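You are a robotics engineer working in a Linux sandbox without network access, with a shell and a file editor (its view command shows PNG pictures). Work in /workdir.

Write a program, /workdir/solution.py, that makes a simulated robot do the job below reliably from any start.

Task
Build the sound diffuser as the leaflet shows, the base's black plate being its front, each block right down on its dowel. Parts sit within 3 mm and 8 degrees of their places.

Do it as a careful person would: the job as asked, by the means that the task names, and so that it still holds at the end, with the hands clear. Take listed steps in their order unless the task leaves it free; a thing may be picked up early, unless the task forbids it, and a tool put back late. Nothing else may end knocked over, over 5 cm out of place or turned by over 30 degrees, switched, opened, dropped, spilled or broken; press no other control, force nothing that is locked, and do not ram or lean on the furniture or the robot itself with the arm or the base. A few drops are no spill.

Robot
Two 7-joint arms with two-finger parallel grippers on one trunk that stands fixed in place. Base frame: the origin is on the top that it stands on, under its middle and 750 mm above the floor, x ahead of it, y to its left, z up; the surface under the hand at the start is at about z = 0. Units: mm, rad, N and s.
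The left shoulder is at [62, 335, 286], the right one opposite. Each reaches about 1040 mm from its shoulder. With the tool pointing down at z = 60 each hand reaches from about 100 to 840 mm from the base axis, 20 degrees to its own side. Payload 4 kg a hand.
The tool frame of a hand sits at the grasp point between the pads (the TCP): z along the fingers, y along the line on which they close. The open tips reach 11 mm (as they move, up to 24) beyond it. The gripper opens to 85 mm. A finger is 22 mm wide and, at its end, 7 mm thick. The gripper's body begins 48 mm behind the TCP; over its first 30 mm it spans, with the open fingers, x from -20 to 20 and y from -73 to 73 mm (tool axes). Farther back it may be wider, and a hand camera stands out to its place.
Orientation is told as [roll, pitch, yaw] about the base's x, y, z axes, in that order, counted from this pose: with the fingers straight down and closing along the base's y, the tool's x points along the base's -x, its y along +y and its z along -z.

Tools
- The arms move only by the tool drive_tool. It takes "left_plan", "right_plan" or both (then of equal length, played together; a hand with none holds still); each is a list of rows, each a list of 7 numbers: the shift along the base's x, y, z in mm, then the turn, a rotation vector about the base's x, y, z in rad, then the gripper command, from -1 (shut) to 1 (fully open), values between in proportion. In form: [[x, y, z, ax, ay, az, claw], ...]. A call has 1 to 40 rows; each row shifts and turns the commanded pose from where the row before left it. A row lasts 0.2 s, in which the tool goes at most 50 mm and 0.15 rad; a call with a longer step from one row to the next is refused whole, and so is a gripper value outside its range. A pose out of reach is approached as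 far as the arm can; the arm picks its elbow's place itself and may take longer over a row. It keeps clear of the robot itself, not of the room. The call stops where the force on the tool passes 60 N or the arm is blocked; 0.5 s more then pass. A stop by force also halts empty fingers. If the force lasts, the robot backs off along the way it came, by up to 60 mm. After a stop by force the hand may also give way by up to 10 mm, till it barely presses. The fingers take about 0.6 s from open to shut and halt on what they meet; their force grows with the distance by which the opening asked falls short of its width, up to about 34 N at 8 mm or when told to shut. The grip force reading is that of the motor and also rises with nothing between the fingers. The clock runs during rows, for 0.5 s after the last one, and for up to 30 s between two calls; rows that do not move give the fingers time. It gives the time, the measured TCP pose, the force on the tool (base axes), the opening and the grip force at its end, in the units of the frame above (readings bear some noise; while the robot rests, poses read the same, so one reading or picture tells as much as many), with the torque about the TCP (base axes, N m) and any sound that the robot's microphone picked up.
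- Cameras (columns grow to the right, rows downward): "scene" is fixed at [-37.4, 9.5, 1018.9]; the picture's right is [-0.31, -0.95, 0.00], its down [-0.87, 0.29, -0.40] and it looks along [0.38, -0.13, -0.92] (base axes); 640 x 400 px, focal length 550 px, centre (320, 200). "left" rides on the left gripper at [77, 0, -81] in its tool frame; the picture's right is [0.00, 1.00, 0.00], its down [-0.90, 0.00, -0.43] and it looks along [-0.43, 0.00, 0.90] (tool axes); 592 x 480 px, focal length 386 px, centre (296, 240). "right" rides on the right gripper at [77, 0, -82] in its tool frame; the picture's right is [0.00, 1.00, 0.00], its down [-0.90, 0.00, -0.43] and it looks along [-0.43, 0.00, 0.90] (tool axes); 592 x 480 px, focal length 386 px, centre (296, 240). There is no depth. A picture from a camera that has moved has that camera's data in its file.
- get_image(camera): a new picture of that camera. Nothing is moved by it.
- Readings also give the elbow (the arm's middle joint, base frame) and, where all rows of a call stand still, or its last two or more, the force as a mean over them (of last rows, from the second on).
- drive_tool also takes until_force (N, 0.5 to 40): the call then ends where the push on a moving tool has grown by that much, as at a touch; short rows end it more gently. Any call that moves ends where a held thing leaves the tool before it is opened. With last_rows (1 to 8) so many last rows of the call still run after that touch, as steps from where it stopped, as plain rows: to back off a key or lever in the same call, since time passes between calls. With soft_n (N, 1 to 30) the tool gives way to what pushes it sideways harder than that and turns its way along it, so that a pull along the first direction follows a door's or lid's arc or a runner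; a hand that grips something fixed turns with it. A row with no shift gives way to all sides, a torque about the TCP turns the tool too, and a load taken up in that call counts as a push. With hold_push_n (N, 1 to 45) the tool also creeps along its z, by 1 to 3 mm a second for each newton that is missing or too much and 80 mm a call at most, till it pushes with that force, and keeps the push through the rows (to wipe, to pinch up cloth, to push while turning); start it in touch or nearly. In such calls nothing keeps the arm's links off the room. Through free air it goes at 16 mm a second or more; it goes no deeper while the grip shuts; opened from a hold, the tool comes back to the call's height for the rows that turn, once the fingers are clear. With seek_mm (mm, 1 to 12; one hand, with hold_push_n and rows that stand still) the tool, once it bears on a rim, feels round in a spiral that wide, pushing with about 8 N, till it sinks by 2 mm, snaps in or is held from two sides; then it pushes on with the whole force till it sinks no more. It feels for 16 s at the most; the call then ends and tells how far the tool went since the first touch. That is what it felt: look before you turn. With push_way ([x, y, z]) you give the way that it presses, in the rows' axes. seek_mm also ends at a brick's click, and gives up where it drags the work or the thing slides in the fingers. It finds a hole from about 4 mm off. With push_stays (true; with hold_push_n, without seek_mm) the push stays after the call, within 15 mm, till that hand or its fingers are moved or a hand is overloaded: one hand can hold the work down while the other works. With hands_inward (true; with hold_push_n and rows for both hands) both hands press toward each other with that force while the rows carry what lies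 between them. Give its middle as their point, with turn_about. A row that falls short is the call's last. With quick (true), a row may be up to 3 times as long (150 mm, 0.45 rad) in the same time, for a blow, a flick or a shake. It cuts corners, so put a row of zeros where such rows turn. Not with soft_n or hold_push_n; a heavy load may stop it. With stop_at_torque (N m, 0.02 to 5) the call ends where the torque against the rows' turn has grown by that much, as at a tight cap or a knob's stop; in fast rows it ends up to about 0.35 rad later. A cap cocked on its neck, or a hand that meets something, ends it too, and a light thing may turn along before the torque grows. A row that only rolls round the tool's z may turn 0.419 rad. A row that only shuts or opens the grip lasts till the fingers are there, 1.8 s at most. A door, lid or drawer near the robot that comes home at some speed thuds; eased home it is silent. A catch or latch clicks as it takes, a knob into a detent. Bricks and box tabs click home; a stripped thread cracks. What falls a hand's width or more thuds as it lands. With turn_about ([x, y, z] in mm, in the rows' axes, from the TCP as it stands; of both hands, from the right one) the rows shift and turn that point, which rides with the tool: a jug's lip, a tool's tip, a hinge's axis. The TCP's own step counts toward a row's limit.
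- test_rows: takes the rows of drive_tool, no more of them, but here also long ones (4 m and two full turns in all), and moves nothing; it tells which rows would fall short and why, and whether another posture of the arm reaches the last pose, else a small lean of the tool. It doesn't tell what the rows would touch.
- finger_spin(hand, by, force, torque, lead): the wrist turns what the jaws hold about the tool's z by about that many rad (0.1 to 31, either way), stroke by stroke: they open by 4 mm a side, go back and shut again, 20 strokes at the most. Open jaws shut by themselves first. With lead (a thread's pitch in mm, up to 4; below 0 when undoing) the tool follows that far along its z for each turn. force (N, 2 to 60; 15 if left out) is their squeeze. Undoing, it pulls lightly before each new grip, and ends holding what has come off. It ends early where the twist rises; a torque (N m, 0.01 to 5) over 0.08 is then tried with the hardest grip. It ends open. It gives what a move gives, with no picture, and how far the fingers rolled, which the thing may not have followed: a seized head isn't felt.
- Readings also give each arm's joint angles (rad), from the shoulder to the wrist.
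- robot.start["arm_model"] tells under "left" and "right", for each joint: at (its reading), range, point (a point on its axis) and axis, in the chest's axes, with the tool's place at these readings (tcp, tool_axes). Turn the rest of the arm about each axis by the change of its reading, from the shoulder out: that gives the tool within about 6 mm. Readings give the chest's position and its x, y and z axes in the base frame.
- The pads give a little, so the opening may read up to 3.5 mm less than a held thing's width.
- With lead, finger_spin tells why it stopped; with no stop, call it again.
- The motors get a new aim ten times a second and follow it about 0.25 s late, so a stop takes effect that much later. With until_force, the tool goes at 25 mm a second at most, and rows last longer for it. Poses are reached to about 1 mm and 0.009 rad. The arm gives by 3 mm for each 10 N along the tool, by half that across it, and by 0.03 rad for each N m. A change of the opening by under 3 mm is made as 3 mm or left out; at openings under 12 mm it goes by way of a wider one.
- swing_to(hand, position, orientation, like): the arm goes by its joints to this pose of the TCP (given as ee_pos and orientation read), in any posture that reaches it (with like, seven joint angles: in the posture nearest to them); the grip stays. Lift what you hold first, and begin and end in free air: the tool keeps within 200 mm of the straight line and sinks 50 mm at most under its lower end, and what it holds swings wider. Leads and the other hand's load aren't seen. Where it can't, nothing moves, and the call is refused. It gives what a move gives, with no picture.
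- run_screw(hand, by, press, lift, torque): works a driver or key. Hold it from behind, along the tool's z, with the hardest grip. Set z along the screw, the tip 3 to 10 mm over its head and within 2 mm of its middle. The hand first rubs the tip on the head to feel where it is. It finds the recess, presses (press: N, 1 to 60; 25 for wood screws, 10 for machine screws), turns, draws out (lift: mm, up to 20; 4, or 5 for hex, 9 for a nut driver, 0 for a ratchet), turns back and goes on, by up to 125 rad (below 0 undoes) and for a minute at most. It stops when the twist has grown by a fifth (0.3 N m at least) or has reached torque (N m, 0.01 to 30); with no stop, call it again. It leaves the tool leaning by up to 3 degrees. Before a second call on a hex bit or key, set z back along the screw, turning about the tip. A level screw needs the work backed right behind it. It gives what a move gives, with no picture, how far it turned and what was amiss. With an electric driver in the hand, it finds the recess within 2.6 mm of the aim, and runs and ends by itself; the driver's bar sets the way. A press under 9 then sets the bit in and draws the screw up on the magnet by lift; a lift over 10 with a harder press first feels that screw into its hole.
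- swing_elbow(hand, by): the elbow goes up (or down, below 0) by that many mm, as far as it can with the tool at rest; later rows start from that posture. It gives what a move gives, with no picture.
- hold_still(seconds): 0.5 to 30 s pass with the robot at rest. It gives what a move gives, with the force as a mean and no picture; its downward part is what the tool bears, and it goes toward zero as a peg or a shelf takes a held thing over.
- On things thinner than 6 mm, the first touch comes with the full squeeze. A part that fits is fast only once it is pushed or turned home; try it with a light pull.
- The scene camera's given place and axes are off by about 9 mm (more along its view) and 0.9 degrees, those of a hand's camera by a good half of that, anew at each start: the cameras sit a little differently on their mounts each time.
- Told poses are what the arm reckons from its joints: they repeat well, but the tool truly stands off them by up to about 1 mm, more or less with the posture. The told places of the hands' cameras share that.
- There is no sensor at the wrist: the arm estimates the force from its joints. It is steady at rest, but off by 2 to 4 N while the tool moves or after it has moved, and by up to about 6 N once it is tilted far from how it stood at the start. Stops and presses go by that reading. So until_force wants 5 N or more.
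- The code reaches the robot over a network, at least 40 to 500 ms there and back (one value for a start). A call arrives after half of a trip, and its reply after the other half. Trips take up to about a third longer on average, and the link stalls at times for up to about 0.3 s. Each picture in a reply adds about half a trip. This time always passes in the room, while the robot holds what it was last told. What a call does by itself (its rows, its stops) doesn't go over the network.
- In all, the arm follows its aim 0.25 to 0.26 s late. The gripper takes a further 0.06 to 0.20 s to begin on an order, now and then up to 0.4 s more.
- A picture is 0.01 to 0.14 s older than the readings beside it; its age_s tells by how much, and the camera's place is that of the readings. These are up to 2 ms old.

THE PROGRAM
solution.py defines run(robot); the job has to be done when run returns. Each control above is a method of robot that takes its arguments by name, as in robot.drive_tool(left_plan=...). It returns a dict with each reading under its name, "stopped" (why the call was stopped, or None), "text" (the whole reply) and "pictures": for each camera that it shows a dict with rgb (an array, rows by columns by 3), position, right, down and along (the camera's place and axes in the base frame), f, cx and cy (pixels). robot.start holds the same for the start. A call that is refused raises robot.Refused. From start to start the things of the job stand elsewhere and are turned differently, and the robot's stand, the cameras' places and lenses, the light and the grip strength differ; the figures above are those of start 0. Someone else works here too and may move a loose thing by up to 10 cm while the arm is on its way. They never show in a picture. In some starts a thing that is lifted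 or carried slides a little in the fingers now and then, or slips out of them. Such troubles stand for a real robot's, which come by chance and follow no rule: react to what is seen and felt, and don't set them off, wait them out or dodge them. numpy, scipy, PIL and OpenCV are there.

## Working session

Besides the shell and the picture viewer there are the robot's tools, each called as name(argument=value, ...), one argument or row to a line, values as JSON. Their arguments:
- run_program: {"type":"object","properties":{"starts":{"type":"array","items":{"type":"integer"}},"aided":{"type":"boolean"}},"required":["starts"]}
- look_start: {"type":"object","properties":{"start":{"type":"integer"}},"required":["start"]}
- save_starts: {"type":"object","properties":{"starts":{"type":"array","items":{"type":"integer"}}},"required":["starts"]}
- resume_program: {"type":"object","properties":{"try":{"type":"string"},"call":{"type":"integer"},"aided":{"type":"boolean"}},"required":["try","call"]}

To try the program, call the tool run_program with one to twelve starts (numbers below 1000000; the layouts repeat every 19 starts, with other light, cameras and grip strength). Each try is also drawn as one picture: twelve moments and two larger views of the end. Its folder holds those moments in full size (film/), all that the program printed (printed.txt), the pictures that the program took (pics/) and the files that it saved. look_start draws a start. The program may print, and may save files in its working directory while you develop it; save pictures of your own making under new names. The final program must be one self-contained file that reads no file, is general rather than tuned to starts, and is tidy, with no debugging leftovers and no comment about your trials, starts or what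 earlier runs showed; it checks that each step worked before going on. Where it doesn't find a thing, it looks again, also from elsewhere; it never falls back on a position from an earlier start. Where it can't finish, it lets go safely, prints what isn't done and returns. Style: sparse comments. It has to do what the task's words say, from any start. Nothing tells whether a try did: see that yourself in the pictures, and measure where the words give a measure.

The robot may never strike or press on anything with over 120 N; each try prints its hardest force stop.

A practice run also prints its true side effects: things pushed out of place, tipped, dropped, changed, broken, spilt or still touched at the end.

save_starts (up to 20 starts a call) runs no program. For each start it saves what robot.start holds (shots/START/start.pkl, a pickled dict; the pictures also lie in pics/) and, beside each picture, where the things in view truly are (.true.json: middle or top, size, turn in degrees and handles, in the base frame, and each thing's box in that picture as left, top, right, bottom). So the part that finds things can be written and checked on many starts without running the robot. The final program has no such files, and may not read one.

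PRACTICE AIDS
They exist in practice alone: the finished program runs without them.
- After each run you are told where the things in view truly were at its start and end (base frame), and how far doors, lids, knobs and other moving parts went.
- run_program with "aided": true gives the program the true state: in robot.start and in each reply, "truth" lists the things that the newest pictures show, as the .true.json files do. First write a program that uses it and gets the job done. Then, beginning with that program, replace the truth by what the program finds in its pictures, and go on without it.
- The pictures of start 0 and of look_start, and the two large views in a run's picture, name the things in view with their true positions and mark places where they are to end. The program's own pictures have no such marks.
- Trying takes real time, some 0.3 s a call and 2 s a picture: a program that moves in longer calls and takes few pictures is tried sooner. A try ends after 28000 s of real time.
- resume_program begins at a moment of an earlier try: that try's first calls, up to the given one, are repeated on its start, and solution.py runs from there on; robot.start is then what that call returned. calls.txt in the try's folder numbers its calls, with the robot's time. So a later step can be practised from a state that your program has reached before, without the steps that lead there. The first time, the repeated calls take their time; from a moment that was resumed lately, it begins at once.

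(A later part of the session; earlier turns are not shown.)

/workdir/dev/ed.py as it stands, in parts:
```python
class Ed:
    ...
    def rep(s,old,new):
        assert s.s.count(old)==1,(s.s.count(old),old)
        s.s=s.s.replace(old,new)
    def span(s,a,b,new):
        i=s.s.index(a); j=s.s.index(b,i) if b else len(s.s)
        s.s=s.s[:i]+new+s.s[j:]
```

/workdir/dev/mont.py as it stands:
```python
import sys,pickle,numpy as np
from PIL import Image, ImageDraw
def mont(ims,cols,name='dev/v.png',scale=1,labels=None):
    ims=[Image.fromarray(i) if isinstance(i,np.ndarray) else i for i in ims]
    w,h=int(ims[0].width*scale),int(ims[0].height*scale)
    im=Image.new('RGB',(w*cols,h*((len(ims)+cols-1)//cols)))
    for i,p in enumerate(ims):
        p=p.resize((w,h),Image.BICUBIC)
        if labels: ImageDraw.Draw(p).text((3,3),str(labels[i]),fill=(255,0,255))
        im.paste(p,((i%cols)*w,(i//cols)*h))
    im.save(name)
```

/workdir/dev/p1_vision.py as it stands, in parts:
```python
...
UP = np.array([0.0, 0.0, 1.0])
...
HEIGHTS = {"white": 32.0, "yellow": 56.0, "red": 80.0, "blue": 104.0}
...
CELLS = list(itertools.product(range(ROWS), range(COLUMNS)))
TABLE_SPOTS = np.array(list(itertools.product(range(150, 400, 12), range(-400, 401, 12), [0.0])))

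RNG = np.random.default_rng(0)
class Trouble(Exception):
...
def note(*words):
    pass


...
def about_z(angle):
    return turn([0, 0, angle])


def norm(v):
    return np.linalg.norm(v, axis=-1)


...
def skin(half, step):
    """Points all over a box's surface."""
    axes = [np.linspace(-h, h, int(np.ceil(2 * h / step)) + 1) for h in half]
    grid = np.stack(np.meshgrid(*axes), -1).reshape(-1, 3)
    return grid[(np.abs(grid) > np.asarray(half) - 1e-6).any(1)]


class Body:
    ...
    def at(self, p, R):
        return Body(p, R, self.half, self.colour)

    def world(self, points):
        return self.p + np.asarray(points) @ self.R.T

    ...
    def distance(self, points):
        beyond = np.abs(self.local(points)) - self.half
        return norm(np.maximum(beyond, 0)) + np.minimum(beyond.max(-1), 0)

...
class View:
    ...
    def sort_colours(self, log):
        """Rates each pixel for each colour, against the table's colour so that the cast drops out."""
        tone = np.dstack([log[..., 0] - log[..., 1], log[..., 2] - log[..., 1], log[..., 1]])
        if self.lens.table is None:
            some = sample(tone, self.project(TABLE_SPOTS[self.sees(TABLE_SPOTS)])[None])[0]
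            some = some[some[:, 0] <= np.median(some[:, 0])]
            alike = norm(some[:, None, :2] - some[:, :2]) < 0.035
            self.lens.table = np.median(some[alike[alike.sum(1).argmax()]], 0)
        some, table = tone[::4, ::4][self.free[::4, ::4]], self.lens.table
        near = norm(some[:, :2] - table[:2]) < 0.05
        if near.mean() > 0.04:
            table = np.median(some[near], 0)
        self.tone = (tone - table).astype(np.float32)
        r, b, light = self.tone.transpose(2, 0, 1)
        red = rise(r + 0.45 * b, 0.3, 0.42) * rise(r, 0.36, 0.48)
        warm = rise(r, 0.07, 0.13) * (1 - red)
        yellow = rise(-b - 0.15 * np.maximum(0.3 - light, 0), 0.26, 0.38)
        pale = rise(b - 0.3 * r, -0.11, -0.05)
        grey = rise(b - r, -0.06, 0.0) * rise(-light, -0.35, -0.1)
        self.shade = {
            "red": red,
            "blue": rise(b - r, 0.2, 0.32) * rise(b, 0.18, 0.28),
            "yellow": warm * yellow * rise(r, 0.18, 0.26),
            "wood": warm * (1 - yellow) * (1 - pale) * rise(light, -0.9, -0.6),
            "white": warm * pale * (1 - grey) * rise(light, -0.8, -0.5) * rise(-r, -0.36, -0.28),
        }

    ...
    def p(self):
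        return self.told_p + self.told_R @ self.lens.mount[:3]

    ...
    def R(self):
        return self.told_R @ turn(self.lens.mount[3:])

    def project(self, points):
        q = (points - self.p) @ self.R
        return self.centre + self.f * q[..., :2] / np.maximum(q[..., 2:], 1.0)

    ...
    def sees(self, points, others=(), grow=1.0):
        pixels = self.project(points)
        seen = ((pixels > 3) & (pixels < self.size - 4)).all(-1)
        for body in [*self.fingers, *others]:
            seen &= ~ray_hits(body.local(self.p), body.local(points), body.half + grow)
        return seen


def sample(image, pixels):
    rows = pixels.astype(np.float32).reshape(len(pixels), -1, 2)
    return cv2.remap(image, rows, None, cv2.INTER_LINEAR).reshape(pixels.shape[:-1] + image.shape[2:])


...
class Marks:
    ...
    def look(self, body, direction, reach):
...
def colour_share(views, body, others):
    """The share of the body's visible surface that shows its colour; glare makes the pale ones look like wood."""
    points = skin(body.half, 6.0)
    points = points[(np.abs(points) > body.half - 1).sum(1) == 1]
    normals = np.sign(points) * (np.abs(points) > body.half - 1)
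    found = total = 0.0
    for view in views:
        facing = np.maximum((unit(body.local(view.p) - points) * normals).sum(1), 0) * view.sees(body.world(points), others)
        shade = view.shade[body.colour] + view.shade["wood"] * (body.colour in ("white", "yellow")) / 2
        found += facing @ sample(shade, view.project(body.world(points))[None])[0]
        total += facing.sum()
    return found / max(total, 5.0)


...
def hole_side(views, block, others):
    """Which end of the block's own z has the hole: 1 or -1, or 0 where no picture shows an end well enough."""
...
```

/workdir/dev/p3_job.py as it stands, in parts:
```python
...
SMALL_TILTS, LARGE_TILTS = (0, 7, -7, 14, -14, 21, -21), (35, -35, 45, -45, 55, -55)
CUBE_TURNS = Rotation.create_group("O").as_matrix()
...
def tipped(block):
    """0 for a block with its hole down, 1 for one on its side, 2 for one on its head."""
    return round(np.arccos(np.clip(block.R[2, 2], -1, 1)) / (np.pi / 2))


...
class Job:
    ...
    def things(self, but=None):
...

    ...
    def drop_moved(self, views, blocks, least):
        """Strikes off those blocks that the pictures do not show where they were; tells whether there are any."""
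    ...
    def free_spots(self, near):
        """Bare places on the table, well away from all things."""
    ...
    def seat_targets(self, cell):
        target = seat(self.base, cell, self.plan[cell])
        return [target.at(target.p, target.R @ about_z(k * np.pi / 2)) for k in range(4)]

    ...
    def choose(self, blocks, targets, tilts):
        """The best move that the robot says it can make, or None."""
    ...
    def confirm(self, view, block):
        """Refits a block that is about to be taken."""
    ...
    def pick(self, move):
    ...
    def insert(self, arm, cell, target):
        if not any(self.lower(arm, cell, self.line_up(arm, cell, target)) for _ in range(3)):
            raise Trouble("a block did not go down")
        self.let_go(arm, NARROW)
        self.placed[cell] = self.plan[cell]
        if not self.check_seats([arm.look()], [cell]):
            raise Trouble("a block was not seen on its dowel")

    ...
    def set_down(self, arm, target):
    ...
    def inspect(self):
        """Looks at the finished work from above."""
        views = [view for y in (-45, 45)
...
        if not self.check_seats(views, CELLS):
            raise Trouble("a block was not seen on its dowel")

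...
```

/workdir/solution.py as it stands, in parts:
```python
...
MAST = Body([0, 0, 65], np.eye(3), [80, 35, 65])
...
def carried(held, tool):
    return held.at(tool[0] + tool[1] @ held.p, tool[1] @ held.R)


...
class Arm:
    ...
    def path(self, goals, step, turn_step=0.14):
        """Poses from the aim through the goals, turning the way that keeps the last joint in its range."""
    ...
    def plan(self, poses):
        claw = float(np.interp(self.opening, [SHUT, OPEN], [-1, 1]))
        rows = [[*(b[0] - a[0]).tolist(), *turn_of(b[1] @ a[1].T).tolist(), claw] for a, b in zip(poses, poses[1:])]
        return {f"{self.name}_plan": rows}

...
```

```bash
cd /workdir && cat dev/p3_job.py | head -420
```

```text
# ---------------------------------------------------------------- the job

SMALL_TILTS, LARGE_TILTS = (0, 7, -7, 14, -14, 21, -21), (35, -35, 45, -45, 55, -55)
CUBE_TURNS = Rotation.create_group("O").as_matrix()
Move = collections.namedtuple("Move", "cost arm block grasp opening target")


def tipped(block):
    """0 for a block with its hole down, 1 for one on its side, 2 for one on its head."""
    return round(np.arccos(np.clip(block.R[2, 2], -1, 1)) / (np.pi / 2))


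def gripping_room(block, grasp, opening, others):
    return min(clearance(grasp, opening, others, 11.0), clearance(grasp, NARROW, [block]) + 2)


class Job:
    def __init__(self, robot):
        link = Link(robot)
        self.left, self.right = self.arms = Arm(link, "left"), Arm(link, "right")
        self.active = self.left
        self.base, self.plan, self.leaflet = None, None, None
        self.loose, self.placed = [], {}
        self.views, self.origin = [], None

    def seats(self):
        return [seat(self.base, cell, colour) for cell, colour in self.placed.items()]

    def things(self, but=None):
        return [thing for thing in [self.base, self.leaflet, *self.seats(), *self.loose] if thing not in (but, None)]

    def obstacles(self, but=None):
        dowels = [Body(seat(self.base, cell, "white").p * [1, 1, 0], self.base.R, [3, 3, DOWEL_Z])
                  for cell in CELLS if cell not in self.placed]
        return self.things(but) + dowels

    def missing(self, colour):
        have = [*self.placed.values(), *(block.colour for block in self.loose)]
        return list(self.plan.values()).count(colour) - have.count(colour)

    # ---- getting about

    def travel(self, arm, goal):
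        """Goes to the goal over the top of whatever stands between."""
        poses = arm.path([goal], 20.0)
        things = self.things(self.leaflet)
        z = headroom(poses, hand_skin(READY if arm.held else OPEN)[::2], things, 15) + 15
        z = max(z, headroom(poses, arm.held.world(skin(arm.held.half, 10)), things, 18) + 12 if arm.held else CRUISE)
        goals = [goal]
        if goal[0][2] < z - 0.5:
            goals.insert(0, at_height(goal, z))
        if arm.aim[0][2] < z - 0.5:
            goals.insert(0, at_height(arm.aim, z))
        arm.go(*goals)

    def park(self, arm):
        if not arm.parked:
            self.travel(arm, pose_at(PARKING * [1, arm.side, 1], np.pi))
            arm.tuck_elbow()
            arm.parked = True

    def use(self, arm):
        self.park(self.right if arm is self.left else self.left)
        self.active = arm

    def look_from(self, arm, pose):
        self.use(arm)
        arm.opening = SHUT if arm.held else OPEN
        self.travel(arm, pose)
        return arm.look()

    def views_of(self, point, directions, leans=(0.3,)):
        """Pictures of a place, with the camera standing off it in each of these directions that an arm reaches."""
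        views = []
        for direction in directions:
            arms = sorted(self.arms, key=lambda a: a is not self.active)
            for lean, swerve, arm in itertools.product(leans, (0, 0.5, -0.5), arms):
                camera = point + 250 * (np.sin(lean) * about_z(direction + swerve)[:, 0] + np.cos(lean) * UP)
                R = pose_at(camera, direction + swerve + np.pi, 0.45 - lean)[1]
                pose = camera - R @ [77, 0, -82], R
                pose = at_height(pose, max(pose[0][2], 140))
                if arm.reaches(pose, 60) and clearance(pose, OPEN, self.things()) > 25:
                    self.use(arm)
                    if arm.can_go(at_height(pose, max(pose[0][2], CRUISE)), pose):
                        views.append(self.look_from(arm, pose))
                        break
        return views

    # ---- finding things

    def survey(self, arm, x=290):
        """Pictures of the arm's side of the table."""
        places = (-110, 60, 240) if arm is self.left else (-370, -200)
        return [self.look_from(arm, pose_at([x, y, 300], np.pi - arm.side * np.pi / 2, 20 * DEG)) for y in places]

    def survey_all(self, x=290):
        return [view for arm in sorted(self.arms, key=lambda a: a is not self.active) for view in self.survey(arm, x)]

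    def calibrate(self, arm):
        """Finds the base from several sides, which also tells how the camera sits on the hand."""
        for x in (290, 340, 250, 290):
            arm.lens.mount[:] = 0
            views = self.survey(arm, x)
            sights = [sight for sight in map(find_base, views) if sight]
            if not sights:
                continue
            middle = sights[0][0].p[:2]
            for quarter, z in (1, 260), (1, 150), (2, 150), (2, 260), (0, 175):
                pose = pose_at([*middle, z], quarter * arm.side * np.pi / 2)
                if arm.can_go(pose):
                    sights += filter(None, [find_base(self.look_from(arm, pose))])
            base = start = self.flat(sights[-1][0])
            for tolerance in (50, 15, 5, 2):
                base = solve([s[1] for s in sights], base, start, spread_of(20, 0.3, 0.03, 10), np.eye(3), tolerance, arm.lens)
            misses = [np.median(np.abs(marks.misses(base))) for _, marks in sights]
            note("calibrated", arm.name, arm.lens.mount, misses, base)
            if len(sights) >= 3 and max(misses) < 0.7:
                self.base = self.flat(base)
                return views
        raise Trouble("the base was not found")

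    @staticmethod
    def flat(base):
        return base.at([*base.p[:2], BASE_HALF[2]], about_z(base.yaw))

    def read_plan(self):
        """Reads the leaflet from two places, which also tells where it stands."""
        readings = []
        for z, y in itertools.product((320, 280), (-150, -50, -100, -180, 0)):
            view = self.look_from(self.left, pose_at([400, y, z], 0.0))
            plan, quad = read_leaflet(view) or (None, None)
            for earlier_plan, earlier_view, earlier_quad in readings:
                if plan == earlier_plan:
                    self.plan, self.leaflet = plan, leaflet_body([earlier_view, view], [earlier_quad, quad])
                    note("leaflet", self.leaflet.world([0, -120, 100]), self.leaflet.R[:, 2], self.leaflet.R[:, 1])
                    return
            if plan:
                readings.append((plan, view, quad))
        raise Trouble("the leaflet could not be read")

    def track_base(self, views, held=()):
        base, support, _ = edge_fit(views, self.base, spread_of(2, 0.4, 0.05, 1), [*self.seats(), *self.loose, *held])
        note("track base", base, support)
        for view in views if support < 0.75 else ():
            sight = find_base(view, held)
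            if sight:
                base, support = sight[0], 1.0
                note("base found", base)
                break
        if support >= 0.75:
            self.base = self.flat(base)
        return support >= 0.75

    def drop_moved(self, views, blocks, least):
        """Strikes off those blocks that the pictures do not show where they were; tells whether there are any."""
        count = len(self.loose)
        for block in blocks:
            others = self.things(block)
            showing = [view for view in views if view.sees(block.world(skin(block.half, 10)), others).mean() > 0.6]
            merit = borne_out(showing, block, spread_of(2, 1, 1, 3), others)[1] if showing else 1.0
            if merit < 0.8:
                note("weak", block, merit, least)
            if merit < least:
                note("gone", block, merit)
                self.loose.remove(block)
        return len(self.loose) < count

    def take_stock(self, views):
        """Brings the known blocks up to date with these pictures; tells whether all are accounted for."""
        self.views = views
        self.drop_moved(views, list(self.loose), 0.6)
        for upright, colour in itertools.product((True, False), reversed(HEIGHTS)):
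            for block in find_blocks(views, colour, self.things(), upright) if self.missing(colour) else ():
                self.enter(block, views, upright)
                if not self.missing(colour):
                    break
        return not any(map(self.missing, HEIGHTS))

    def enter(self, block, views, sure):
        """Lists a block that has been found, after a closer look unless its pose and its hole are plain."""
        side = hole_side(views, block, self.things()) if sure else 0
        if not side:
            along = np.arctan2(block.R[1, 2], block.R[0, 2])
            views = self.views_of(block.p, along + np.array([0, 2, 1, 3]) * np.pi / 2, (0.95, 0.7) if block.lean > 0.7 else [0.25])
            block, merit = settled(views, block, spread_of(3, 3, 4, 4), self.things()) if views else (block, 0)
            side = hole_side(views, block, self.things()) if merit > 0.65 else 0
            note("closer", block, merit, len(views))
        if side > 0:
            block.R = block.R * [1, -1, -1]
        note("enter", block, side, tipped(block))
        for cell in CELLS:
            home = norm(seat(self.base, cell, block.colour).p - block.p) < 4
            if side and home and self.plan[cell] == block.colour and not tipped(block):
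                self.placed[cell] = block.colour
                return
        if side:
            self.loose.append(block)

    def search(self, point):
        """Looks round a place, then over the whole table, till the base and all blocks are known again."""
        views = self.views_of(np.array([*point[:2], 30.0]), np.array([1, 0, -1, 2]) * np.pi / 2)
        views += self.views_of(self.base.p, [np.pi], [0.1])
        if self.track_base(views) and self.take_stock(views):
            return
        for x in (290, 360, 240):
            wide = self.survey_all(x)
            if self.track_base(wide) and self.take_stock(wide + views):
                return
        raise Trouble("not all blocks were found")

    def free_spots(self, near):
        """Bare places on the table, well away from all things."""
        ring = np.vstack([about_z(a)[:, 0] * r for a in np.arange(12) * np.pi / 6 for r in (12, 26, 40, 54)])
        spots = []
        for spot in itertools.product(range(180, 400, 20), range(-360, 361, 20), [0.0]):
            bare, shown = np.zeros(len(ring), bool), np.zeros(len(ring), bool)
            gap = min(thing.distance(np.add(spot, [0, 0, 20])) for thing in self.things())
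            for view in self.views if gap > 45 else ():
                seen = view.sees(spot + ring, self.things())
                tone = sample(view.tone, view.project(spot + ring)[None])[0]
                bare |= seen & (norm(tone[:, :2]) < 0.13)
                shown |= seen
            if shown.all() and bare.all():
                spots.append((norm(spot - near) / 8 - min(gap, 90), np.array(spot)))
        chosen = []
        for _, spot in sorted(spots, key=lambda item: item[0]):
            if len(chosen) < 4 and all(norm(spot - other) > 55 for other in chosen):
                chosen.append(spot)
        note("spots", chosen)
        return chosen

    # ---- choosing a move

    def seat_targets(self, cell):
        target = seat(self.base, cell, self.plan[cell])
        return [target.at(target.p, target.R @ about_z(k * np.pi / 2)) for k in range(4)]

    def table_targets(self, block, spots, tip):
        turns = [about_z(yaw) @ R for R in CUBE_TURNS for yaw in (0, np.pi / 4) if tipped(block.at(block.p, R)) == tip]
        return [block.at(spot + UP * (np.abs(R[2]) @ block.half), R) for spot in spots for R in turns]

    def can_place(self, arm, held, target, others):
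        place = tool_for(held, target)
        return (abs(place[1][2, 1]) < 0.1 and slant(place) < 58 * DEG and arm.reaches(place)
                and arm.reaches(raised(place, 100)) and clearance(place, NARROW, others, 3.0) > 1.5)

    def moves(self, blocks, targets, tilts, tight, ignoring=None):
        """Ways to take one of the blocks to one of the targets, the best ones first."""
        drafts = []
        for block in blocks:
            for cost, grasp in grasps(block, tilts, tight):
                held = held_as(block, grasp)
                for arm in self.arms:
                    if not (arm.reaches(grasp) and arm.reaches(raised(grasp, 100))):
                        continue
                    for target in targets:
                        place = tool_for(held, target)
                        if abs(place[1][2, 1]) < 0.1 and slant(place) < 58 * DEG:
                            twists = arm.twist(grasp), arm.twist(place)
                            effort = abs(twists[0]) / 2 + abs(twists[1]) + abs(twists[0] - twists[1]) / 2
                            effort += 2 * (arm is not self.active) + norm(block.p - target.p) / 200 + 8 * slant(place)
                            drafts.append(Move(cost + effort, arm, block, grasp, None, target))
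        openings = {}
        for move in sorted(drafts, key=lambda move: move.cost):
            others = [o for o in self.obstacles(move.block) if o is not ignoring]
            if id(move.grasp) not in openings:
                needs = ((READY, 4.0), (NARROW, 1.5)) if tight else ((READY, 4.0),)
                openings[id(move.grasp)] = next((width for width, need in needs
                                                 if gripping_room(move.block, move.grasp, width, others) > need), None)
            opening = openings[id(move.grasp)]
            if opening and self.can_place(move.arm, held_as(move.block, move.grasp), move.target, others):
                yield move._replace(opening=opening)

    def choose(self, blocks, targets, tilts):
        """The best move that the robot says it can make, or None."""
        for tight in (False, True):
            moves = list(itertools.islice(self.moves(blocks, targets, tilts, tight), 14))
            for move in sorted(moves, key=lambda move: move.arm is not moves[0].arm):
                self.use(move.arm)
                place = tool_for(held_as(move.block, move.grasp), move.target)
                z = max(move.grasp[0][2], place[0][2]) + 90
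                if move.arm.can_go(at_height(move.grasp, z), move.grasp, at_height(move.grasp, z), at_height(place, z), place):
                    note("move", move.arm.name, move.block, "to", move.target.p, "cost", move.cost, heading(move.grasp[1]) / DEG,
                         heading(place[1]) / DEG, slant(move.grasp) / DEG, slant(place) / DEG, move.opening, tight)
                    return move
                note("no go", move.arm.link.readings["text"])
        return None

    # ---- handling a block

    def confirm(self, view, block):
        """Refits a block that is about to be taken."""
        others = self.things(block)
        if view.sees(block.world(skin(block.half, 10)), others, 3).mean() < 0.4:
            note("hidden")
            return
        seen, merit = borne_out([view], block, spread_of(3, 1, 0.3 if block.lean < 3 * DEG else 2, 4), others, 4)
        note("confirm", seen, seen.p - block.p, merit)
        if merit < 0.65 or norm(seen.p - block.p) > 7:
            self.loose.remove(block)
            raise Trouble("a block was not where it had been")
        block.p, block.R = seen.p, seen.R

    def pick(self, move):
        arm, block = move.arm, move.block
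        held, way = held_as(block, move.grasp), downward(move.grasp[1][:, 1])
        arm.aim, arm.opening = arm.pose, move.opening
        near = [other for other in self.loose if norm(other.p - block.p) < 130]
        run_in = move.grasp[0] - 30 * way, move.grasp[1]
        z = max(headroom([run_in], hand_skin(move.opening), self.things(self.leaflet), 12) + 15, run_in[0][2] + 20)
        self.travel(arm, at_height(run_in, max(z, max(other.top for other in near) + 32)))
        view = arm.look()
        self.confirm(view, block)
        if self.drop_moved([view], [other for other in near if other is not block], 0.4):
            raise Trouble("a block was not where it had been")
        p, R = tool_for(held, block)
        arm.go(at_height((p - 30 * way, R), arm.aim[0][2]))
        if (way[2] > -0.99 and arm.touch(p - 30 * way)) or arm.touch(p):
            self.loose.remove(block)
            raise Trouble("the fingers met something")
        self.confirm(arm.look(), block)
        arm.grip(SHUT)
        note("gripped", arm.width)
        self.loose.remove(block)
        if abs(arm.width - SIDE) > 3.5:
            raise Trouble("the grip missed")
        arm.held, self.origin = held_as(block, arm.pose), block
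        arm.held.p[1] = 0

    def sight(self, arm):
        """A picture, and the held block as it shows there."""
        view = arm.look()
        block, support = find_held(view, carried(arm.held, view.tool), self.things())
        held = held_as(block, view.tool)
        note("sight", held.p - arm.held.p, turn_of(held.R @ arm.held.R.T) / DEG, support, block)
        if support < 0.65:
            raise Trouble("the held block could not be made out")
        arm.held = held
        return view, block

    def fetch_base(self, arm):
        """Finds the base again with a block in the hand."""
        middle = self.base.p[:2]
        for shift in ([0, 0], [0, 70], [0, -70], [70, 0], [-50, 0]):
            pose = pose_at([*middle + shift, 290], heading(arm.aim[1]), 15 * DEG)
            if arm.reaches(pose) and self.track_base([self.look_from(arm, pose)], [carried(arm.held, pose)]):
                return
        raise Trouble("the base was not found")

    def hover_height(self, arm, place, margin):
        """The TCP height at which hand and block clear all that stands within the margin."""
        block = arm.held.world(skin(arm.held.half, 10))
        return max(headroom([place], block, [self.base, *self.seats()], margin),
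                   headroom([place], np.vstack([block, hand_skin(READY)]), self.things(self.leaflet), 18)) + 12

    def line_up(self, arm, cell, target):
        """Holds the block over its dowel by sight; gives the aim's height at which it will be home."""
        shift = np.inf
        for _ in range(8):
            targets = sorted(self.seat_targets(cell), key=lambda t: norm(turn_of(t.R @ target.R.T)))
            target = next((t for t in targets if self.can_place(arm, arm.held, t, self.obstacles())), None)
            if not target:
                raise Trouble("the block sits badly in the fingers")
            place = tool_for(arm.held, target)
            low, high = (self.hover_height(arm, place, margin) for margin in (18, 200))
            if norm(place[0][:2] - arm.aim[0][:2]) > 6 or arm.aim[0][2] < low - 9:
                arm.go(at_height(arm.aim, max(arm.aim[0][2], high)))
                self.travel(arm, at_height(place, high))
            view, block = self.sight(arm)
            if not self.track_base([view], [block]):
                self.fetch_base(arm)
                continue
            target = min(self.seat_targets(cell), key=lambda t: norm(turn_of(t.R @ target.R.T)))
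            place = tool_for(held_as(block, arm.aim), target)
            shift, swing = norm(target.p[:2] - block.p[:2]), norm(turn_of(target.R @ block.R.T))
            note("shift", shift, swing / DEG)
            low, z = self.hover_height(arm, place, 18), arm.aim[0][2]
            if shift < 6 and swing < 4 * DEG and z > low - 9:
                arm.go(at_height(place, np.clip(z - 3, low - 6, low)))
                if shift < 0.9 and swing < 1.2 * DEG and z < low + 10:
                    return place[0][2]
            else:
                self.travel(arm, at_height(place, max(z, low)))
        if shift > 2.5:
            raise Trouble("the block could not be lined up")
        return place[0][2]

    def lower(self, arm, cell, home):
        """Lowers the block onto its dowel, feeling for it if need be; tells whether it went right down."""
        for felt in (False, True):
            touched = arm.touch(at_height(arm.aim, home - 5)[0])
            note("felt" if felt else "lowered", cell, touched, arm.aim[0][2] - home, arm.reading("ft_force"))
            if touched and abs(arm.aim[0][2] - home) < 2.5:
                return True
            view, block = self.sight(arm)
            self.track_base([view], [block])
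            off = block.p - seat(self.base, cell, block.colour).p
            note("off", off)
            if felt or norm(off[:2]) > 3.5 or not 3 < off[2] < DOWEL_Z - FLOOR_Z + 3:
                return norm(off[:2]) < 3.5 and off[2] <= 3
            home = arm.aim[0][2] - off[2]
            arm.feel_in()

    def insert(self, arm, cell, target):
        if not any(self.lower(arm, cell, self.line_up(arm, cell, target)) for _ in range(3)):
            raise Trouble("a block did not go down")
        self.let_go(arm, NARROW)
        self.placed[cell] = self.plan[cell]
        if not self.check_seats([arm.look()], [cell]):
            raise Trouble("a block was not seen on its dowel")

    def check_seats(self, views, cells):
        """Strikes off those cells whose blocks are not seen right down in their places; tells whether all are."""
        self.track_base(views)
        seats = dict(zip(self.placed, self.seats()))
        for cell in cells:
            target = seats[cell]
            others = [other for other in [self.base, *seats.values(), *self.loose] if other is not target]
```

```bash
cd /workdir && cat dev/p3_job.py | tail -n +421; cat dev/p4_dev.py; cat dev/mk.sh dev/ed.py dev/sum.py
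```

```text
            top = target.world(skin(target.half, 10) * [1, 1, 0] + target.half * UP)
            showing = [view for view in views if view.sees(top, others).mean() > 0.6]
            seen, merit = borne_out(showing or views, target, spread_of(1.5, 3, 0.5, 2), others)
            note("seated" if len(cells) == 1 else "final", cell, seen.p - target.p, wrap(seen.yaw - target.yaw) / DEG, merit, len(showing))
            if merit < 0.6 or norm(seen.p[:2] - target.p[:2]) > 2.5 or abs(seen.p[2] - target.p[2]) > 4.5:
                del self.placed[cell]
        return all(cell in self.placed for cell in cells)

    def let_go(self, arm, opening):
        arm.grip(opening)
        arm.go(raised(arm.aim, 55))

    def set_down(self, arm, target):
        place = tool_for(arm.held, target)
        self.travel(arm, raised(place, 25))
        self.sight(arm)
        place = tool_for(arm.held, target)
        arm.go(raised(place, 15))
        arm.touch(raised(place, -6)[0])
        note("set down", arm.aim[0] - place[0])
        if arm.aim[0][2] > place[0][2] + 8:
            raise Trouble("something was in the way of a block")
        self.let_go(arm, NARROW + 4)
        self.loose.append(target)

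    def put_aside(self, arm):
        """Frees a hand that still holds a block."""
        arm.go(at_height(arm.aim, max(arm.aim[0][2], self.hover_height(arm, arm.aim, 200))))
        spots = self.free_spots(arm.aim[0])
        targets = [target for tip in range(3) for target in self.table_targets(arm.held, spots, tip)]
        targets.sort(key=lambda t: slant(tool_for(arm.held, t)) * 3 + abs(arm.twist(tool_for(arm.held, t))))
        if self.origin.bottom < 10 and self.origin.lean < 3 * DEG:
            targets.append(self.origin)
        for target in targets:
            if self.can_place(arm, arm.held, target, self.obstacles()):
                return self.set_down(arm, target)
        self.lower_and_open(arm, [*spots, self.origin.p][0])

    def lower_and_open(self, arm, spot):
        """Lowers whatever the hand holds at this spot till it touches, and lets go."""
        self.travel(arm, (np.array([*spot[:2], arm.aim[0][2]]), arm.aim[1]))
        arm.touch(at_height(arm.aim, tip_reach(SIDE))[0])
        self.let_go(arm, READY)

    # ---- the whole job

    def rearrange(self, blocks):
        """Brings one of the blocks a step nearer to standing free: stands it up, moves it, or clears its neighbour."""
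        self.views = self.survey_all()
        for block in blocks:
            spots, tip = self.free_spots(block.p), tipped(block)
            neighbours = sorted((b for b in self.loose if b is not block and norm(b.p - block.p) < 110),
                                key=lambda b: norm(b.p[:2] - block.p[:2]))
            steps = [(block, tip - 1, LARGE_TILTS + SMALL_TILTS)] if tip else []
            steps += [(b, tipped(b), SMALL_TILTS) for b in (block, *neighbours)]
            for subject, new_tip, tilts in steps:
                move = self.choose([subject], self.table_targets(subject, spots, new_tip), tilts)
                if move:
                    self.pick(move)
                    return self.set_down(move.arm, move.target)
        raise Trouble("no way was found to take a block")

    def advance(self):
        cell = min((cell for cell in CELLS if cell not in self.placed), key=lambda cell: HEIGHTS[self.plan[cell]])
        blocks = [block for block in self.loose if block.colour == self.plan[cell]]
        strays = [block for block in self.loose if tipped(block) or block.bottom > 12]
        if strays:
            blocks = [block for block in strays if block in blocks]
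        move = self.choose([block for block in blocks if not tipped(block)], self.seat_targets(cell), SMALL_TILTS)
        if not move:
            return self.rearrange(strays or blocks)
        self.pick(move)
        self.insert(move.arm, cell, move.target)

    def inspect(self):
        """Looks at the finished work from above."""
        views = [view for y in (-45, 45)
                 for view in self.views_of(self.base.world([0, y, 60]), [np.pi, np.pi / 2, -np.pi / 2], [0.1])]
        if not self.check_seats(views, CELLS):
            raise Trouble("a block was not seen on its dowel")

    def recover(self):
        arm = self.active
        place = arm.pose[0]
        if arm.held:
            self.put_aside(arm)
        else:
            if arm.opening < NARROW:
                arm.grip(NARROW)
            arm.go(at_height(arm.aim, max(arm.aim[0][2], 180)))
        self.search(place)

    def build(self):
        views = self.calibrate(self.left)
        self.read_plan()
        views += self.calibrate(self.right)
        if not self.take_stock(views):
            self.search(self.base.p)
        troubles, upset = collections.Counter(), False
        for _ in range(80):
            try:
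                if upset:
                    self.recover()
                upset = False
                if len(self.placed) == len(CELLS):
                    return self.inspect()
                self.advance()
            except Trouble as trouble:
                note("TROUBLE", trouble)
                upset = True
                troubles[len(self.placed)] += 1
                if troubles[len(self.placed)] > 6:
                    raise
        raise Trouble("too many moves were needed")

    def withdraw(self):
        """Sets down what a hand still holds and takes both hands clear."""
        for arm in sorted(self.arms, key=lambda a: a is not self.active):
            if arm.held:
                with contextlib.suppress(Trouble):
                    self.put_aside(arm)
            with contextlib.suppress(Trouble):
                if arm.held:
                    self.lower_and_open(arm, self.origin.p)
                self.park(arm)


def run(robot):
    job = Job(robot)
    try:
        job.build()
    except Trouble as trouble:
        cells = [(row + 1, column + 1) for row, column in CELLS if (row, column) not in job.placed]
        print(f"Not finished: {trouble}. Not done (row from the back, column from the left): {cells}")
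    job.withdraw()


# ---- dev tail
import pickle, traceback
np.set_printoptions(precision=2, suppress=True, linewidth=200)
_LOG, _TXT, _ST = [], [], {"truth": []}


def _fmt(w):
    if isinstance(w, Body):
        s = f"<{w.colour} {np.round(w.p, 1)} yaw {w.yaw / DEG:.1f} lean {w.lean / DEG:.1f}"
        name = "diffuser base" if w.colour == "wood" else f"{w.colour} block"
        T = [t for t in _ST["truth"] if t["name"] == name]
        if T:
            p = w.world([-0.8, 0, 4]) if w.colour == "wood" else w.p
            t = min(T, key=lambda t: norm(p - t["centre"]))
            s += f" err {np.round(p - t['centre'], 1)} {wrap(w.yaw / DEG - t['yaw'], 90):.1f} t{t['tilt']}"
        return s + ">"
    if isinstance(w, (float, np.floating)):
        return f"{w:.2f}"
    if isinstance(w, list):
        return "[" + " ".join(map(_fmt, w)) + "]"
    return str(w)


def note(*words):
    _TXT.append(f"[{len(_LOG)}] " + " ".join(map(_fmt, words)))


class _Rec:
    def __init__(self, robot):
        self._r, self.start, self.Refused = robot, robot.start, robot.Refused

    def __getattr__(self, name):
        def f(**k):
            r = getattr(self._r, name)(**k)
            _LOG.append((name, k, r))
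            if name == "get_image" and r.get("truth"):
                _ST["truth"] = r["truth"]
            if r.get("stopped") and "as much as was asked" not in r["stopped"]:
                note("STOP", name, r["stopped"], [r.get(h + "_ee_pos") for h in ("left", "right") if h + "_plan" in k], r.get("sound", ""))
            return r
        return f


_run = run


def run(robot):
    try:
        _run(_Rec(robot))
    except Exception:
        note("CRASH", traceback.format_exc())
        print(traceback.format_exc()[-600:])
    finally:
        open("notes.txt", "w").write("\n".join(_TXT) + "\n")
        pickle.dump((robot.start, _LOG), open("log.pkl", "wb"))
cd /workdir; cat dev/p1_vision.py dev/p2_arms.py dev/p3_job.py dev/p4_dev.py > solution.py; python3 -c "import solution"
class Ed:
    def __init__(s,n): s.n='/workdir/dev/'+n; s.s=open(s.n).read()
    def __enter__(s): return s
    def __exit__(s,t,*a):
        if t is None: open(s.n,'w').write(s.s)
    def rep(s,old,new):
        assert s.s.count(old)==1,(s.s.count(old),old)
        s.s=s.s.replace(old,new)
    def span(s,a,b,new):
        i=s.s.index(a); j=s.s.index(b,i) if b else len(s.s)
        s.s=s.s[:i]+new+s.s[j:]
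import sys,glob,re,pickle
for d in sorted(glob.glob(f'runs/{sys.argv[1]}_start*'),key=lambda d:int(d.split('start')[1])):
    try: T=open(d+'/notes.txt').read().split('\n')
    except FileNotFoundError: print(d,'no notes'); continue
    n=lambda w: sum(1 for l in T if re.search(w,l))
    print('==',d,'seated',n(r'\] seated'),'felt',n(r'\] felt'),'nogo',n('no go'),'hidden',n('hidden'),open(d+'/printed.txt').read()[-200:].strip())
    st,L=pickle.load(open(d+'/log.pkl','rb')); R=[r for _,_,r in L if 'right_elbow' in r]
    print('    elbow',min(r['right_elbow'][1] for r in R),max(r['left_elbow'][1] for r in R),'tucks',n('tucked'),'weak',n('weak'),'minfinal',min([float(l.split()[-2]) for l in T if re.search(r'\] (final|seated)',l)] or [9]))
    for l in T:
        m=re.match(r'\[\d+\] sight \[(.*?)\] \[(.*?)\] (\S+)',l)
        big=m and (max(abs(float(x)) for x in m.group(1).split())>2.5 or max(abs(float(x)) for x in m.group(2).split())>2 or float(m.group(3))<0.8)
        if big or re.search('TROUBLE|STOP|CRASH|Error|gone|set down|base found|felt|closer',l): print('   ',re.sub('; the commanded.*?one','',l)[:190])
```

View /workdir/start0/pics/000_scene.png

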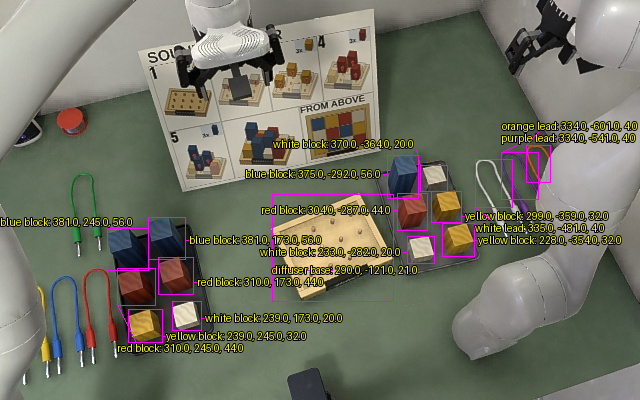

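```bash
cd /workdir && ls runs | tail -20; cat dev/replay.py dev/pics.py; cat runs/014_start14/notes.txt | sed -n 1,60p | cut -c1-220
```

```text
009_start5
010_start2
010_start5
011_start10
011_start14
011_start17
011_start22
011_start25
011_start5
011_start7
011_start8
012_start14
012_start5
012_start7
013_start0
014_start14
014_start5
014_start7
015_start1
015_start5
import sys,pickle,glob,importlib,time; sys.path.insert(0,'dev'); sys.path.insert(0,'.')
import numpy as np
class End(BaseException): pass
class Fake:
    class Refused(Exception): pass
    def __init__(s,run):
        s.start,s.L=pickle.load(open(f'runs/{run}/log.pkl','rb')); s.i=0; s.pic=None
    def __getattr__(s,name):
        def f(**k):
            if s.i>=len(s.L) or s.L[s.i][0]!=name: raise End(f'{s.i} {name}')
            r=s.L[s.i][2]; s.i+=1
            if name=='get_image': s.pic=r
            return r
        return f
if __name__=='__main__':
    import old011 as S
    out=[]
    orig=S.Job.sight
    def sight(self,arm):
        held=arm.held; things=[(t.p.copy(),t.R.copy(),t.half,t.colour) for t in self.things()]
        try: return orig(self,arm)
        finally:
            out.append(dict(run=run,i=F.i-1,pic=F.pic['pictures'][arm.name],truth=F.pic.get('truth'),mount=arm.lens.mount.copy(),table=arm.lens.table,tool=arm.pose,width=arm.width,held=(held.p,held.R,held.half,held.colour),new=(arm.held.p,arm.held.R),things=things))
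    S.Job.sight=sight
    for d in sorted(glob.glob('runs/011_start*')):
        run=d[5:]; F=Fake(run); S.RNG=np.random.default_rng(0); t=time.time()
        try: S._run(F)
        except End as e: print('end',e)
        print(run,F.i,len(F.L),len(out),time.time()-t)
    pickle.dump(out,open('dev/sights.pkl','wb'))
import sys,pickle; sys.path.insert(0,'dev')
from mont import mont
ims=[];lab=[];C={}
for a in sys.argv[2:]:
    run,idx=a.split(':')
    if run not in C: C[run]=pickle.load(open(f'runs/{run}/log.pkl','rb'))[1]
    L=C[run]; P=[i for i,l in enumerate(L) if l[0]=='get_image']
    for j in idx.split(','):
        j=int(j); i=P[j] if j<0 else max(p for p in P if p<=j)
        ims.append(L[i][2]['pictures'][L[i][1]['camera']]['rgb']); lab.append(f'{run} {i}')
cols=int(sys.argv[1]); mont(ims,cols,scale=1 if cols<=2 else 0.8 if cols==3 else 0.6,labels=lab)
[5] tucked left [ 0.3 -0.1 -0.8] [-0.03  0.09 -0.81  1.89 -0.23  0.96  0.91]
[19] calibrated left [-3.65 -0.97 -2.4  -0.    0.02 -0.01] [0.29 0.14 0.19 0.18] <wood [200.5 -61.7  16.7] yaw -18.2 lean 0.0 err [ 0.7 -2.4 -0.3] 0.8 t0>
[23] leaflet [ 447.05 -175.37   59.91] [-0.87 -0.02  0.49] [-0.02  1.    0.  ]
[25] tucked left [ 0.   0.6 -0.4] [ 0.01  0.06  0.54  1.75 -0.03  1.34  0.53]
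[40] calibrated right [ 0.54 -0.61 -1.56  0.   -0.01 -0.02] [0.15 0.23 0.17 0.15] <wood [199.7 -60.   17.1] yaw -18.6 lean 0.0 err [-0.1 -0.8  0.1] 0.4 t0>
[40]   candidate True <blue [ 307.3 -233.    57.6] yaw -3.4 lean 0.1 err [0.3 0.  1.6] -1.4 t0> 2.45 0.97 3
[40]   hole 1 1.21 -0.02
[40]   hole 1 1.21 -0.00
[40] enter <blue [ 307.3 -233.    57.6] yaw -3.4 lean 0.1 err [0.3 0.  1.6] -1.4 t0> -1 0
[40]   candidate True <blue [328.9 224.   54.5] yaw 91.2 lean 0.2 err [-2.1  1.  -1.5] 1.2 t0> 1.30 0.96 2
[40]   hole 1 0.85 -0.01
[40]   hole 1 1.26 -0.00
[40] enter <blue [328.9 224.   54.5] yaw 91.2 lean 0.2 err [-2.1  1.  -1.5] 1.2 t0> -1 0
[40]   candidate True <blue [328.8 295.6  58.4] yaw 0.3 lean 0.4 err [-2.2  0.6  2.4] 0.3 t0> 0.80 1.00 1
[40]   hole 1 1.15 -0.01
[40] enter <blue [328.8 295.6  58.4] yaw 0.3 lean 0.4 err [-2.2  0.6  2.4] 0.3 t0> -1 0
[40]   candidate True <red [ 237.2 -235.4   47.9] yaw 0.9 lean 0.2 err [ 1.2 -1.4  3.9] 0.9 t0> 2.19 0.99 3
[40]   hole 1 1.10 -0.07
[40]   hole 1 1.11 -0.06
[40] enter <red [ 237.2 -235.4   47.9] yaw 0.9 lean 0.2 err [ 1.2 -1.4  3.9] 0.9 t0> -1 0
[40]   candidate True <red [257.6 222.9  43.8] yaw 92.5 lean 0.0 err [-2.4 -0.1 -0.2] -0.5 t0> 1.52 0.96 2
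[40]   hole 1 0.83 -0.03
[40]   hole 1 1.17 -0.05
[40] enter <red [257.6 222.9  43.8] yaw 92.5 lean 0.0 err [-2.4 -0.1 -0.2] -0.5 t0> -1 0
[40]   candidate True <red [258.3 295.7  43.5] yaw 94.1 lean 0.1 err [-1.7  0.7 -0.5] 1.1 t0> 0.84 0.98 1
[40]   hole 1 1.08 -0.05
[40] enter <red [258.3 295.7  43.5] yaw 94.1 lean 0.1 err [-1.7  0.7 -0.5] 1.1 t0> -1 0
[40]   candidate True <yellow [ 239.1 -306.5   33.4] yaw 178.7 lean 0.1 err [ 2.1 -0.5  1.4] -0.3 t0> 2.16 0.99 3
[40]   hole 1 0.92 -0.01
[40]   hole 1 1.09 0.07
[40] enter <yellow [ 239.1 -306.5   33.4] yaw 178.7 lean 0.1 err [ 2.1 -0.5  1.4] -0.3 t0> -1 0
[40]   candidate True <yellow [ 168.4 -309.8   34.5] yaw 95.2 lean 0.2 err [ 2.4 -1.8  2.5] 2.2 t0> 1.74 0.96 3
[40]   hole 1 0.84 0.02
[40]   hole 1 1.00 -0.00
[40] enter <yellow [ 168.4 -309.8   34.5] yaw 95.2 lean 0.2 err [ 2.4 -1.8  2.5] 2.2 t0> -1 0
[40]   candidate True <yellow [185.8 295.2  30.1] yaw 93.1 lean 0.1 err [-3.2  0.2 -1.9] 1.1 t0> 0.90 0.95 2
[40]   hole 1 0.94 0.01
[40] enter <yellow [185.8 295.2  30.1] yaw 93.1 lean 0.1 err [-3.2  0.2 -1.9] 1.1 t0> -1 0
[40]   candidate True <white [ 166.3 -236.6   22.7] yaw 178.8 lean 0.1 err [ 1.3 -0.6  2.7] -0.2 t0> 1.69 0.97 3
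[40]   hole 1 0.90 -0.02
[40]   hole 1 0.90 -0.01
[40]   hole 1 0.90 -0.02
[40] enter <white [ 166.3 -236.6   22.7] yaw 178.8 lean 0.1 err [ 1.3 -0.6  2.7] -0.2 t0> -1 0
[40]   candidate True <white [ 309.7 -304.9   22.4] yaw 2.3 lean 0.0 err [1.7 0.1 2.4] 0.3 t0> 2.20 1.00 3
[40]   hole 1 0.90 0.04
[40]   hole 1 1.04 0.03
[40] enter <white [ 309.7 -304.9   22.4] yaw 2.3 lean 0.0 err [1.7 0.1 2.4] 0.3 t0> -1 0
[40]   candidate True <white [186.1 222.4  19.1] yaw 92.2 lean 0.0 err [-2.9 -0.6 -0.9] 1.2 t0> 1.24 0.96 2
[40]   hole 1 0.74 0.03
[40]   hole 1 0.95 0.03
[40] enter <white [186.1 222.4  19.1] yaw 92.2 lean 0.0 err [-2.9 -0.6 -0.9] 1.2 t0> -1 0
[41] move right <white [186.1 222.4  19.1] yaw 92.2 lean 0.0 err [-2.9 -0.6 -0.9] 1.2 t0> to [ 218.4  -129.69   44.  ] cost 3.60 -177.77 -108.64 0.03 0.04 58.00 False
[43] confirm <white [189.3 222.7  21.3] yaw 91.3 lean 0.1 err [ 0.3 -0.3  1.3] 0.3 t0> [3.16 0.27 2.19] 1.00
[46] hidden
[47] gripped 38.00
[50] sight [-0.56  0.05  0.52] [ 0.04 -0.43 -0.05] 1.00 <white [ 218.3 -130.7  157. ] yaw 161.4 lean 0.4 err [ 0.3 -0.7  1. ] 0.4 t0>
[50] track base <wood [199.1 -60.1  17. ] yaw -18.6 lean 0.0 err [-0.6 -0.9  0. ] 0.4 t0> 1.00
[50] shift 1.07 0.44
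[52] sight [-0.55 -0.28  0.68] [ 0.06  0.23 -0.05] 1.00 <white [ 217.3 -129.3   69. ] yaw 161.2 lean 0.2 err [-0.7 -0.3  0. ] 0.2 t1>
[52] track base <wood [199.2 -60.   17. ] yaw -18.6 lean 0.0 err [-0.5 -0.8 -0. ] 0.4 t0> 1.00
```

```bash
cd /workdir && cat > /tmp/e1.py <<'EOF'
import sys; sys.path.insert(0,'/workdir/dev')
from ed import Ed
with Ed('p1_vision.py') as e:
    e.rep('''TABLE_SPOTS = np.array(list(itertools.product(range(150, 400, 12), range(-400, 401, 12), [0.0])))
''','''GRID_STEP = 4
TABLE = np.mgrid[110:430:GRID_STEP, -400:401:GRID_STEP, 0:1][..., 0].transpose(1, 2, 0).astype(float)
''')
    e.rep('''            some = sample(tone, self.project(TABLE_SPOTS[self.sees(TABLE_SPOTS)])[None])[0]
''','''            middle = TABLE[10:-7:3, ::3]
            some = sample(tone, self.project(middle))[self.sees(middle)]
''')
with Ed('p3_job.py') as e:
    e.rep("        self.views, self.origin = [], None\n","        self.bare, self.origin = np.zeros(TABLE.shape[:2], bool), None\n")
    e.rep('''        self.views = views
        self.drop_moved(views, list(self.loose), 0.6)
''','''        self.drop_moved(views, list(self.loose), 0.6)
''')
    e.rep('''                    break
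        return not any(map(self.missing, HEIGHTS))
''','''                    break
        for view in views:
            self.bare |= (norm(sample(view.tone, view.project(TABLE))[..., :2]) < 0.13) & view.sees(TABLE, self.things())
        return not any(map(self.missing, HEIGHTS))
''')
    e.span("    def free_spots(self, near):","    # ---- choosing a move",'''    def free_spots(self, block, tip, away=None):
        """Bare places on the table with room for the block, the roomiest first."""
        free = self.bare.copy()
        for thing in [*self.things(block), MAST]:
            free &= thing.distance(TABLE + 20 * UP) > 12
        room = cv2.distanceTransform(np.pad(free, 1).astype(np.uint8), cv2.DIST_L2, 5)[1:-1, 1:-1] * GRID_STEP
        fits = room > norm(block.half[1:] if tip == 1 else block.half[:2]) + 4
        merit = np.minimum(room, 75) - norm(TABLE - block.p) / 12
        if away:
            fits &= away.distance(TABLE + 20 * UP) > 100
        spots = []
        while fits.any() and len(spots) < 6:
            spots.append(TABLE[fits][merit[fits].argmax()])
            fits &= norm(TABLE - spots[-1]) > 50
        note("spots", tip, spots)
        return spots

''')
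    e.span("    def table_targets(self, block, spots, tip):","    def can_place",'''    @staticmethod
    def table_targets(block, spots, tip):
        turns = [about_z(yaw) @ R for R in CUBE_TURNS for yaw in (0, np.pi / 4) if tipped(block.at(block.p, R)) == tip]
        return [block.at(spot + UP * (np.abs(R[2]) @ block.half), R) for spot in spots for R in turns]

''')
    e.span("    def choose(self, blocks, targets, tilts):","            for move in sorted(moves, key",'''    def choose(self, blocks, targets, tilts, wanted=None):
        """The best move that the robot says it can make, or None."""
        for tight in (False, True):
            moves = list(itertools.islice(filter(wanted, self.moves(blocks, targets, tilts, tight)), 14))
''')
    e.rep('''        view = arm.look()
        self.confirm(view, block)
        if self.drop_moved''','''        view = arm.look()
        self.confirm(view, block)
        if tipped(block) != 1 and hole_side([view], block, self.things(block)) > 0:
            block.R = block.R * [1, -1, -1]
            raise Trouble("a block stood the other way up")
        if self.drop_moved''')
    e.span("        spots = self.free_spots(arm.aim[0])","        targets.sort(key",'''        block = carried(arm.held, arm.aim)
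        spots = [self.free_spots(block, tip) for tip in range(3)]
        targets = [target for tip in range(3) for target in self.table_targets(block, spots[tip], tip)]
''')
    e.rep("[*spots, self.origin.p][0]","[*spots[1], self.origin.p][0]")
    e.span("    def rearrange(self, blocks):","    def inspect(self):",'''    def shift(self, block, tip, tilts, away=None):
        """Moves a block to a bare place, if it can; on its side it is laid only where it can be stood up from."""
        standing = self.table_targets(block, self.free_spots(block, 0), 0)

        @functools.lru_cache(None)
        def useful(target):
            return tip != 1 or away or any(self.moves([target], standing, LARGE_TILTS, False, ignoring=block))

        spots = self.free_spots(block, tip, away)
        if tip == tipped(block) != 1:
            spots = [spot for spot in spots if norm(spot[:2] - block.p[:2]) > 40]
        move = self.choose([block], self.table_targets(block, spots, tip), tilts, lambda move: useful(move.target))
        if move:
            self.pick(move)
            self.set_down(move.arm, move.target)
        return bool(move)

    def rearrange(self, blocks):
        """Brings one of the blocks a step nearer to standing free: stands it up, moves it, or clears its neighbour."""
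        for block in blocks:
            tip = tipped(block)
            if tip and self.shift(block, tip - 1, LARGE_TILTS + SMALL_TILTS) or self.shift(block, tip, SMALL_TILTS):
                return
        for block in blocks:
            near = [other for other in self.loose if other is not block and block.distance(other.p * [1, 1, 0]) < 100]
            for other in sorted(near, key=lambda other: block.distance(other.p * [1, 1, 0]) - other.top / 3):
                if self.shift(other, tipped(other), SMALL_TILTS, away=block):
                    return
        raise Trouble("no way was found to take a block")

    def in_the_way(self, block):
        beside = self.base.distance(block.world(skin(block.half, 10)) * [1, 1, 0]).min() < 25
        return block.bottom > 12 or beside and tipped(block) > 0

    def advance(self):
        """Makes the next move; the leaflet's steps go from the shortest blocks to the tallest."""
        colour = min((self.plan[cell] for cell in CELLS if cell not in self.placed), key=HEIGHTS.get)
        blocks = sorted(filter(self.in_the_way, self.loose), key=lambda block: -block.top)
        blocks = blocks or [block for block in self.loose if block.colour == colour]
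        ready = [block for block in blocks if block.colour == colour and not tipped(block)]
        for cell in CELLS:
            if cell not in self.placed and self.plan[cell] == colour:
                move = self.choose(ready, self.seat_targets(cell), SMALL_TILTS)
                if move:
                    self.pick(move)
                    return self.insert(move.arm, cell, move.target)
        self.rearrange(blocks)

''')
EOF
python3 /tmp/e1.py && sh dev/mk.sh && cat > dev/drop.py <<'EOF'


# ---- injected drops
class _Drop:
    def __init__(self, robot):
        self._r, self.start, self.Refused = robot, robot.start, robot.Refused
        self.rng = np.random.default_rng(int(abs(np.sum(robot.start["pictures"]["scene"]["rgb"].astype(np.int64))) % 1000003))
        self.at = set(self.rng.choice(np.arange(1, 14), NDROPS, replace=False).tolist())
        self.n, self.armed = 0, False

    def __getattr__(self, name):
        def f(**k):
            if name == "drive_tool":
                key = next(x for x in k if x.endswith("_plan"))
                rows = k[key]
                if len(rows) == 1 and rows[0][6] == -1 and not any(rows[0][:6]):
                    self.n += 1
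                    self.armed = self.n in self.at
                elif self.armed and len(rows) > 3:
                    self.armed = False
                    i = int(self.rng.integers(1, len(rows) + 1))
                    getattr(self._r, name)(**{key: rows[:i]})
                    r = self._r.drive_tool(**{key: [[0] * 6 + [0.05]]})
                    note("INJECT", self.n, i, len(rows), r[key[:-4] + "ee_pos"])
                    return self._r.drive_tool(**{key: [[0] * 6 + [-1]]})
            return getattr(self._r, name)(**k)
        return f


NDROPS = 3
_run0 = _run


def _run(robot):
    _run0(_Drop(robot))
EOF
cat dev/drop.py >> solution.py; python3 -c "import solution"; sed -i 's/TROUBLE|STOP|CRASH/INJECT|TROUBLE|STOP|CRASH/' dev/sum.py
```

```text
(no output)
```

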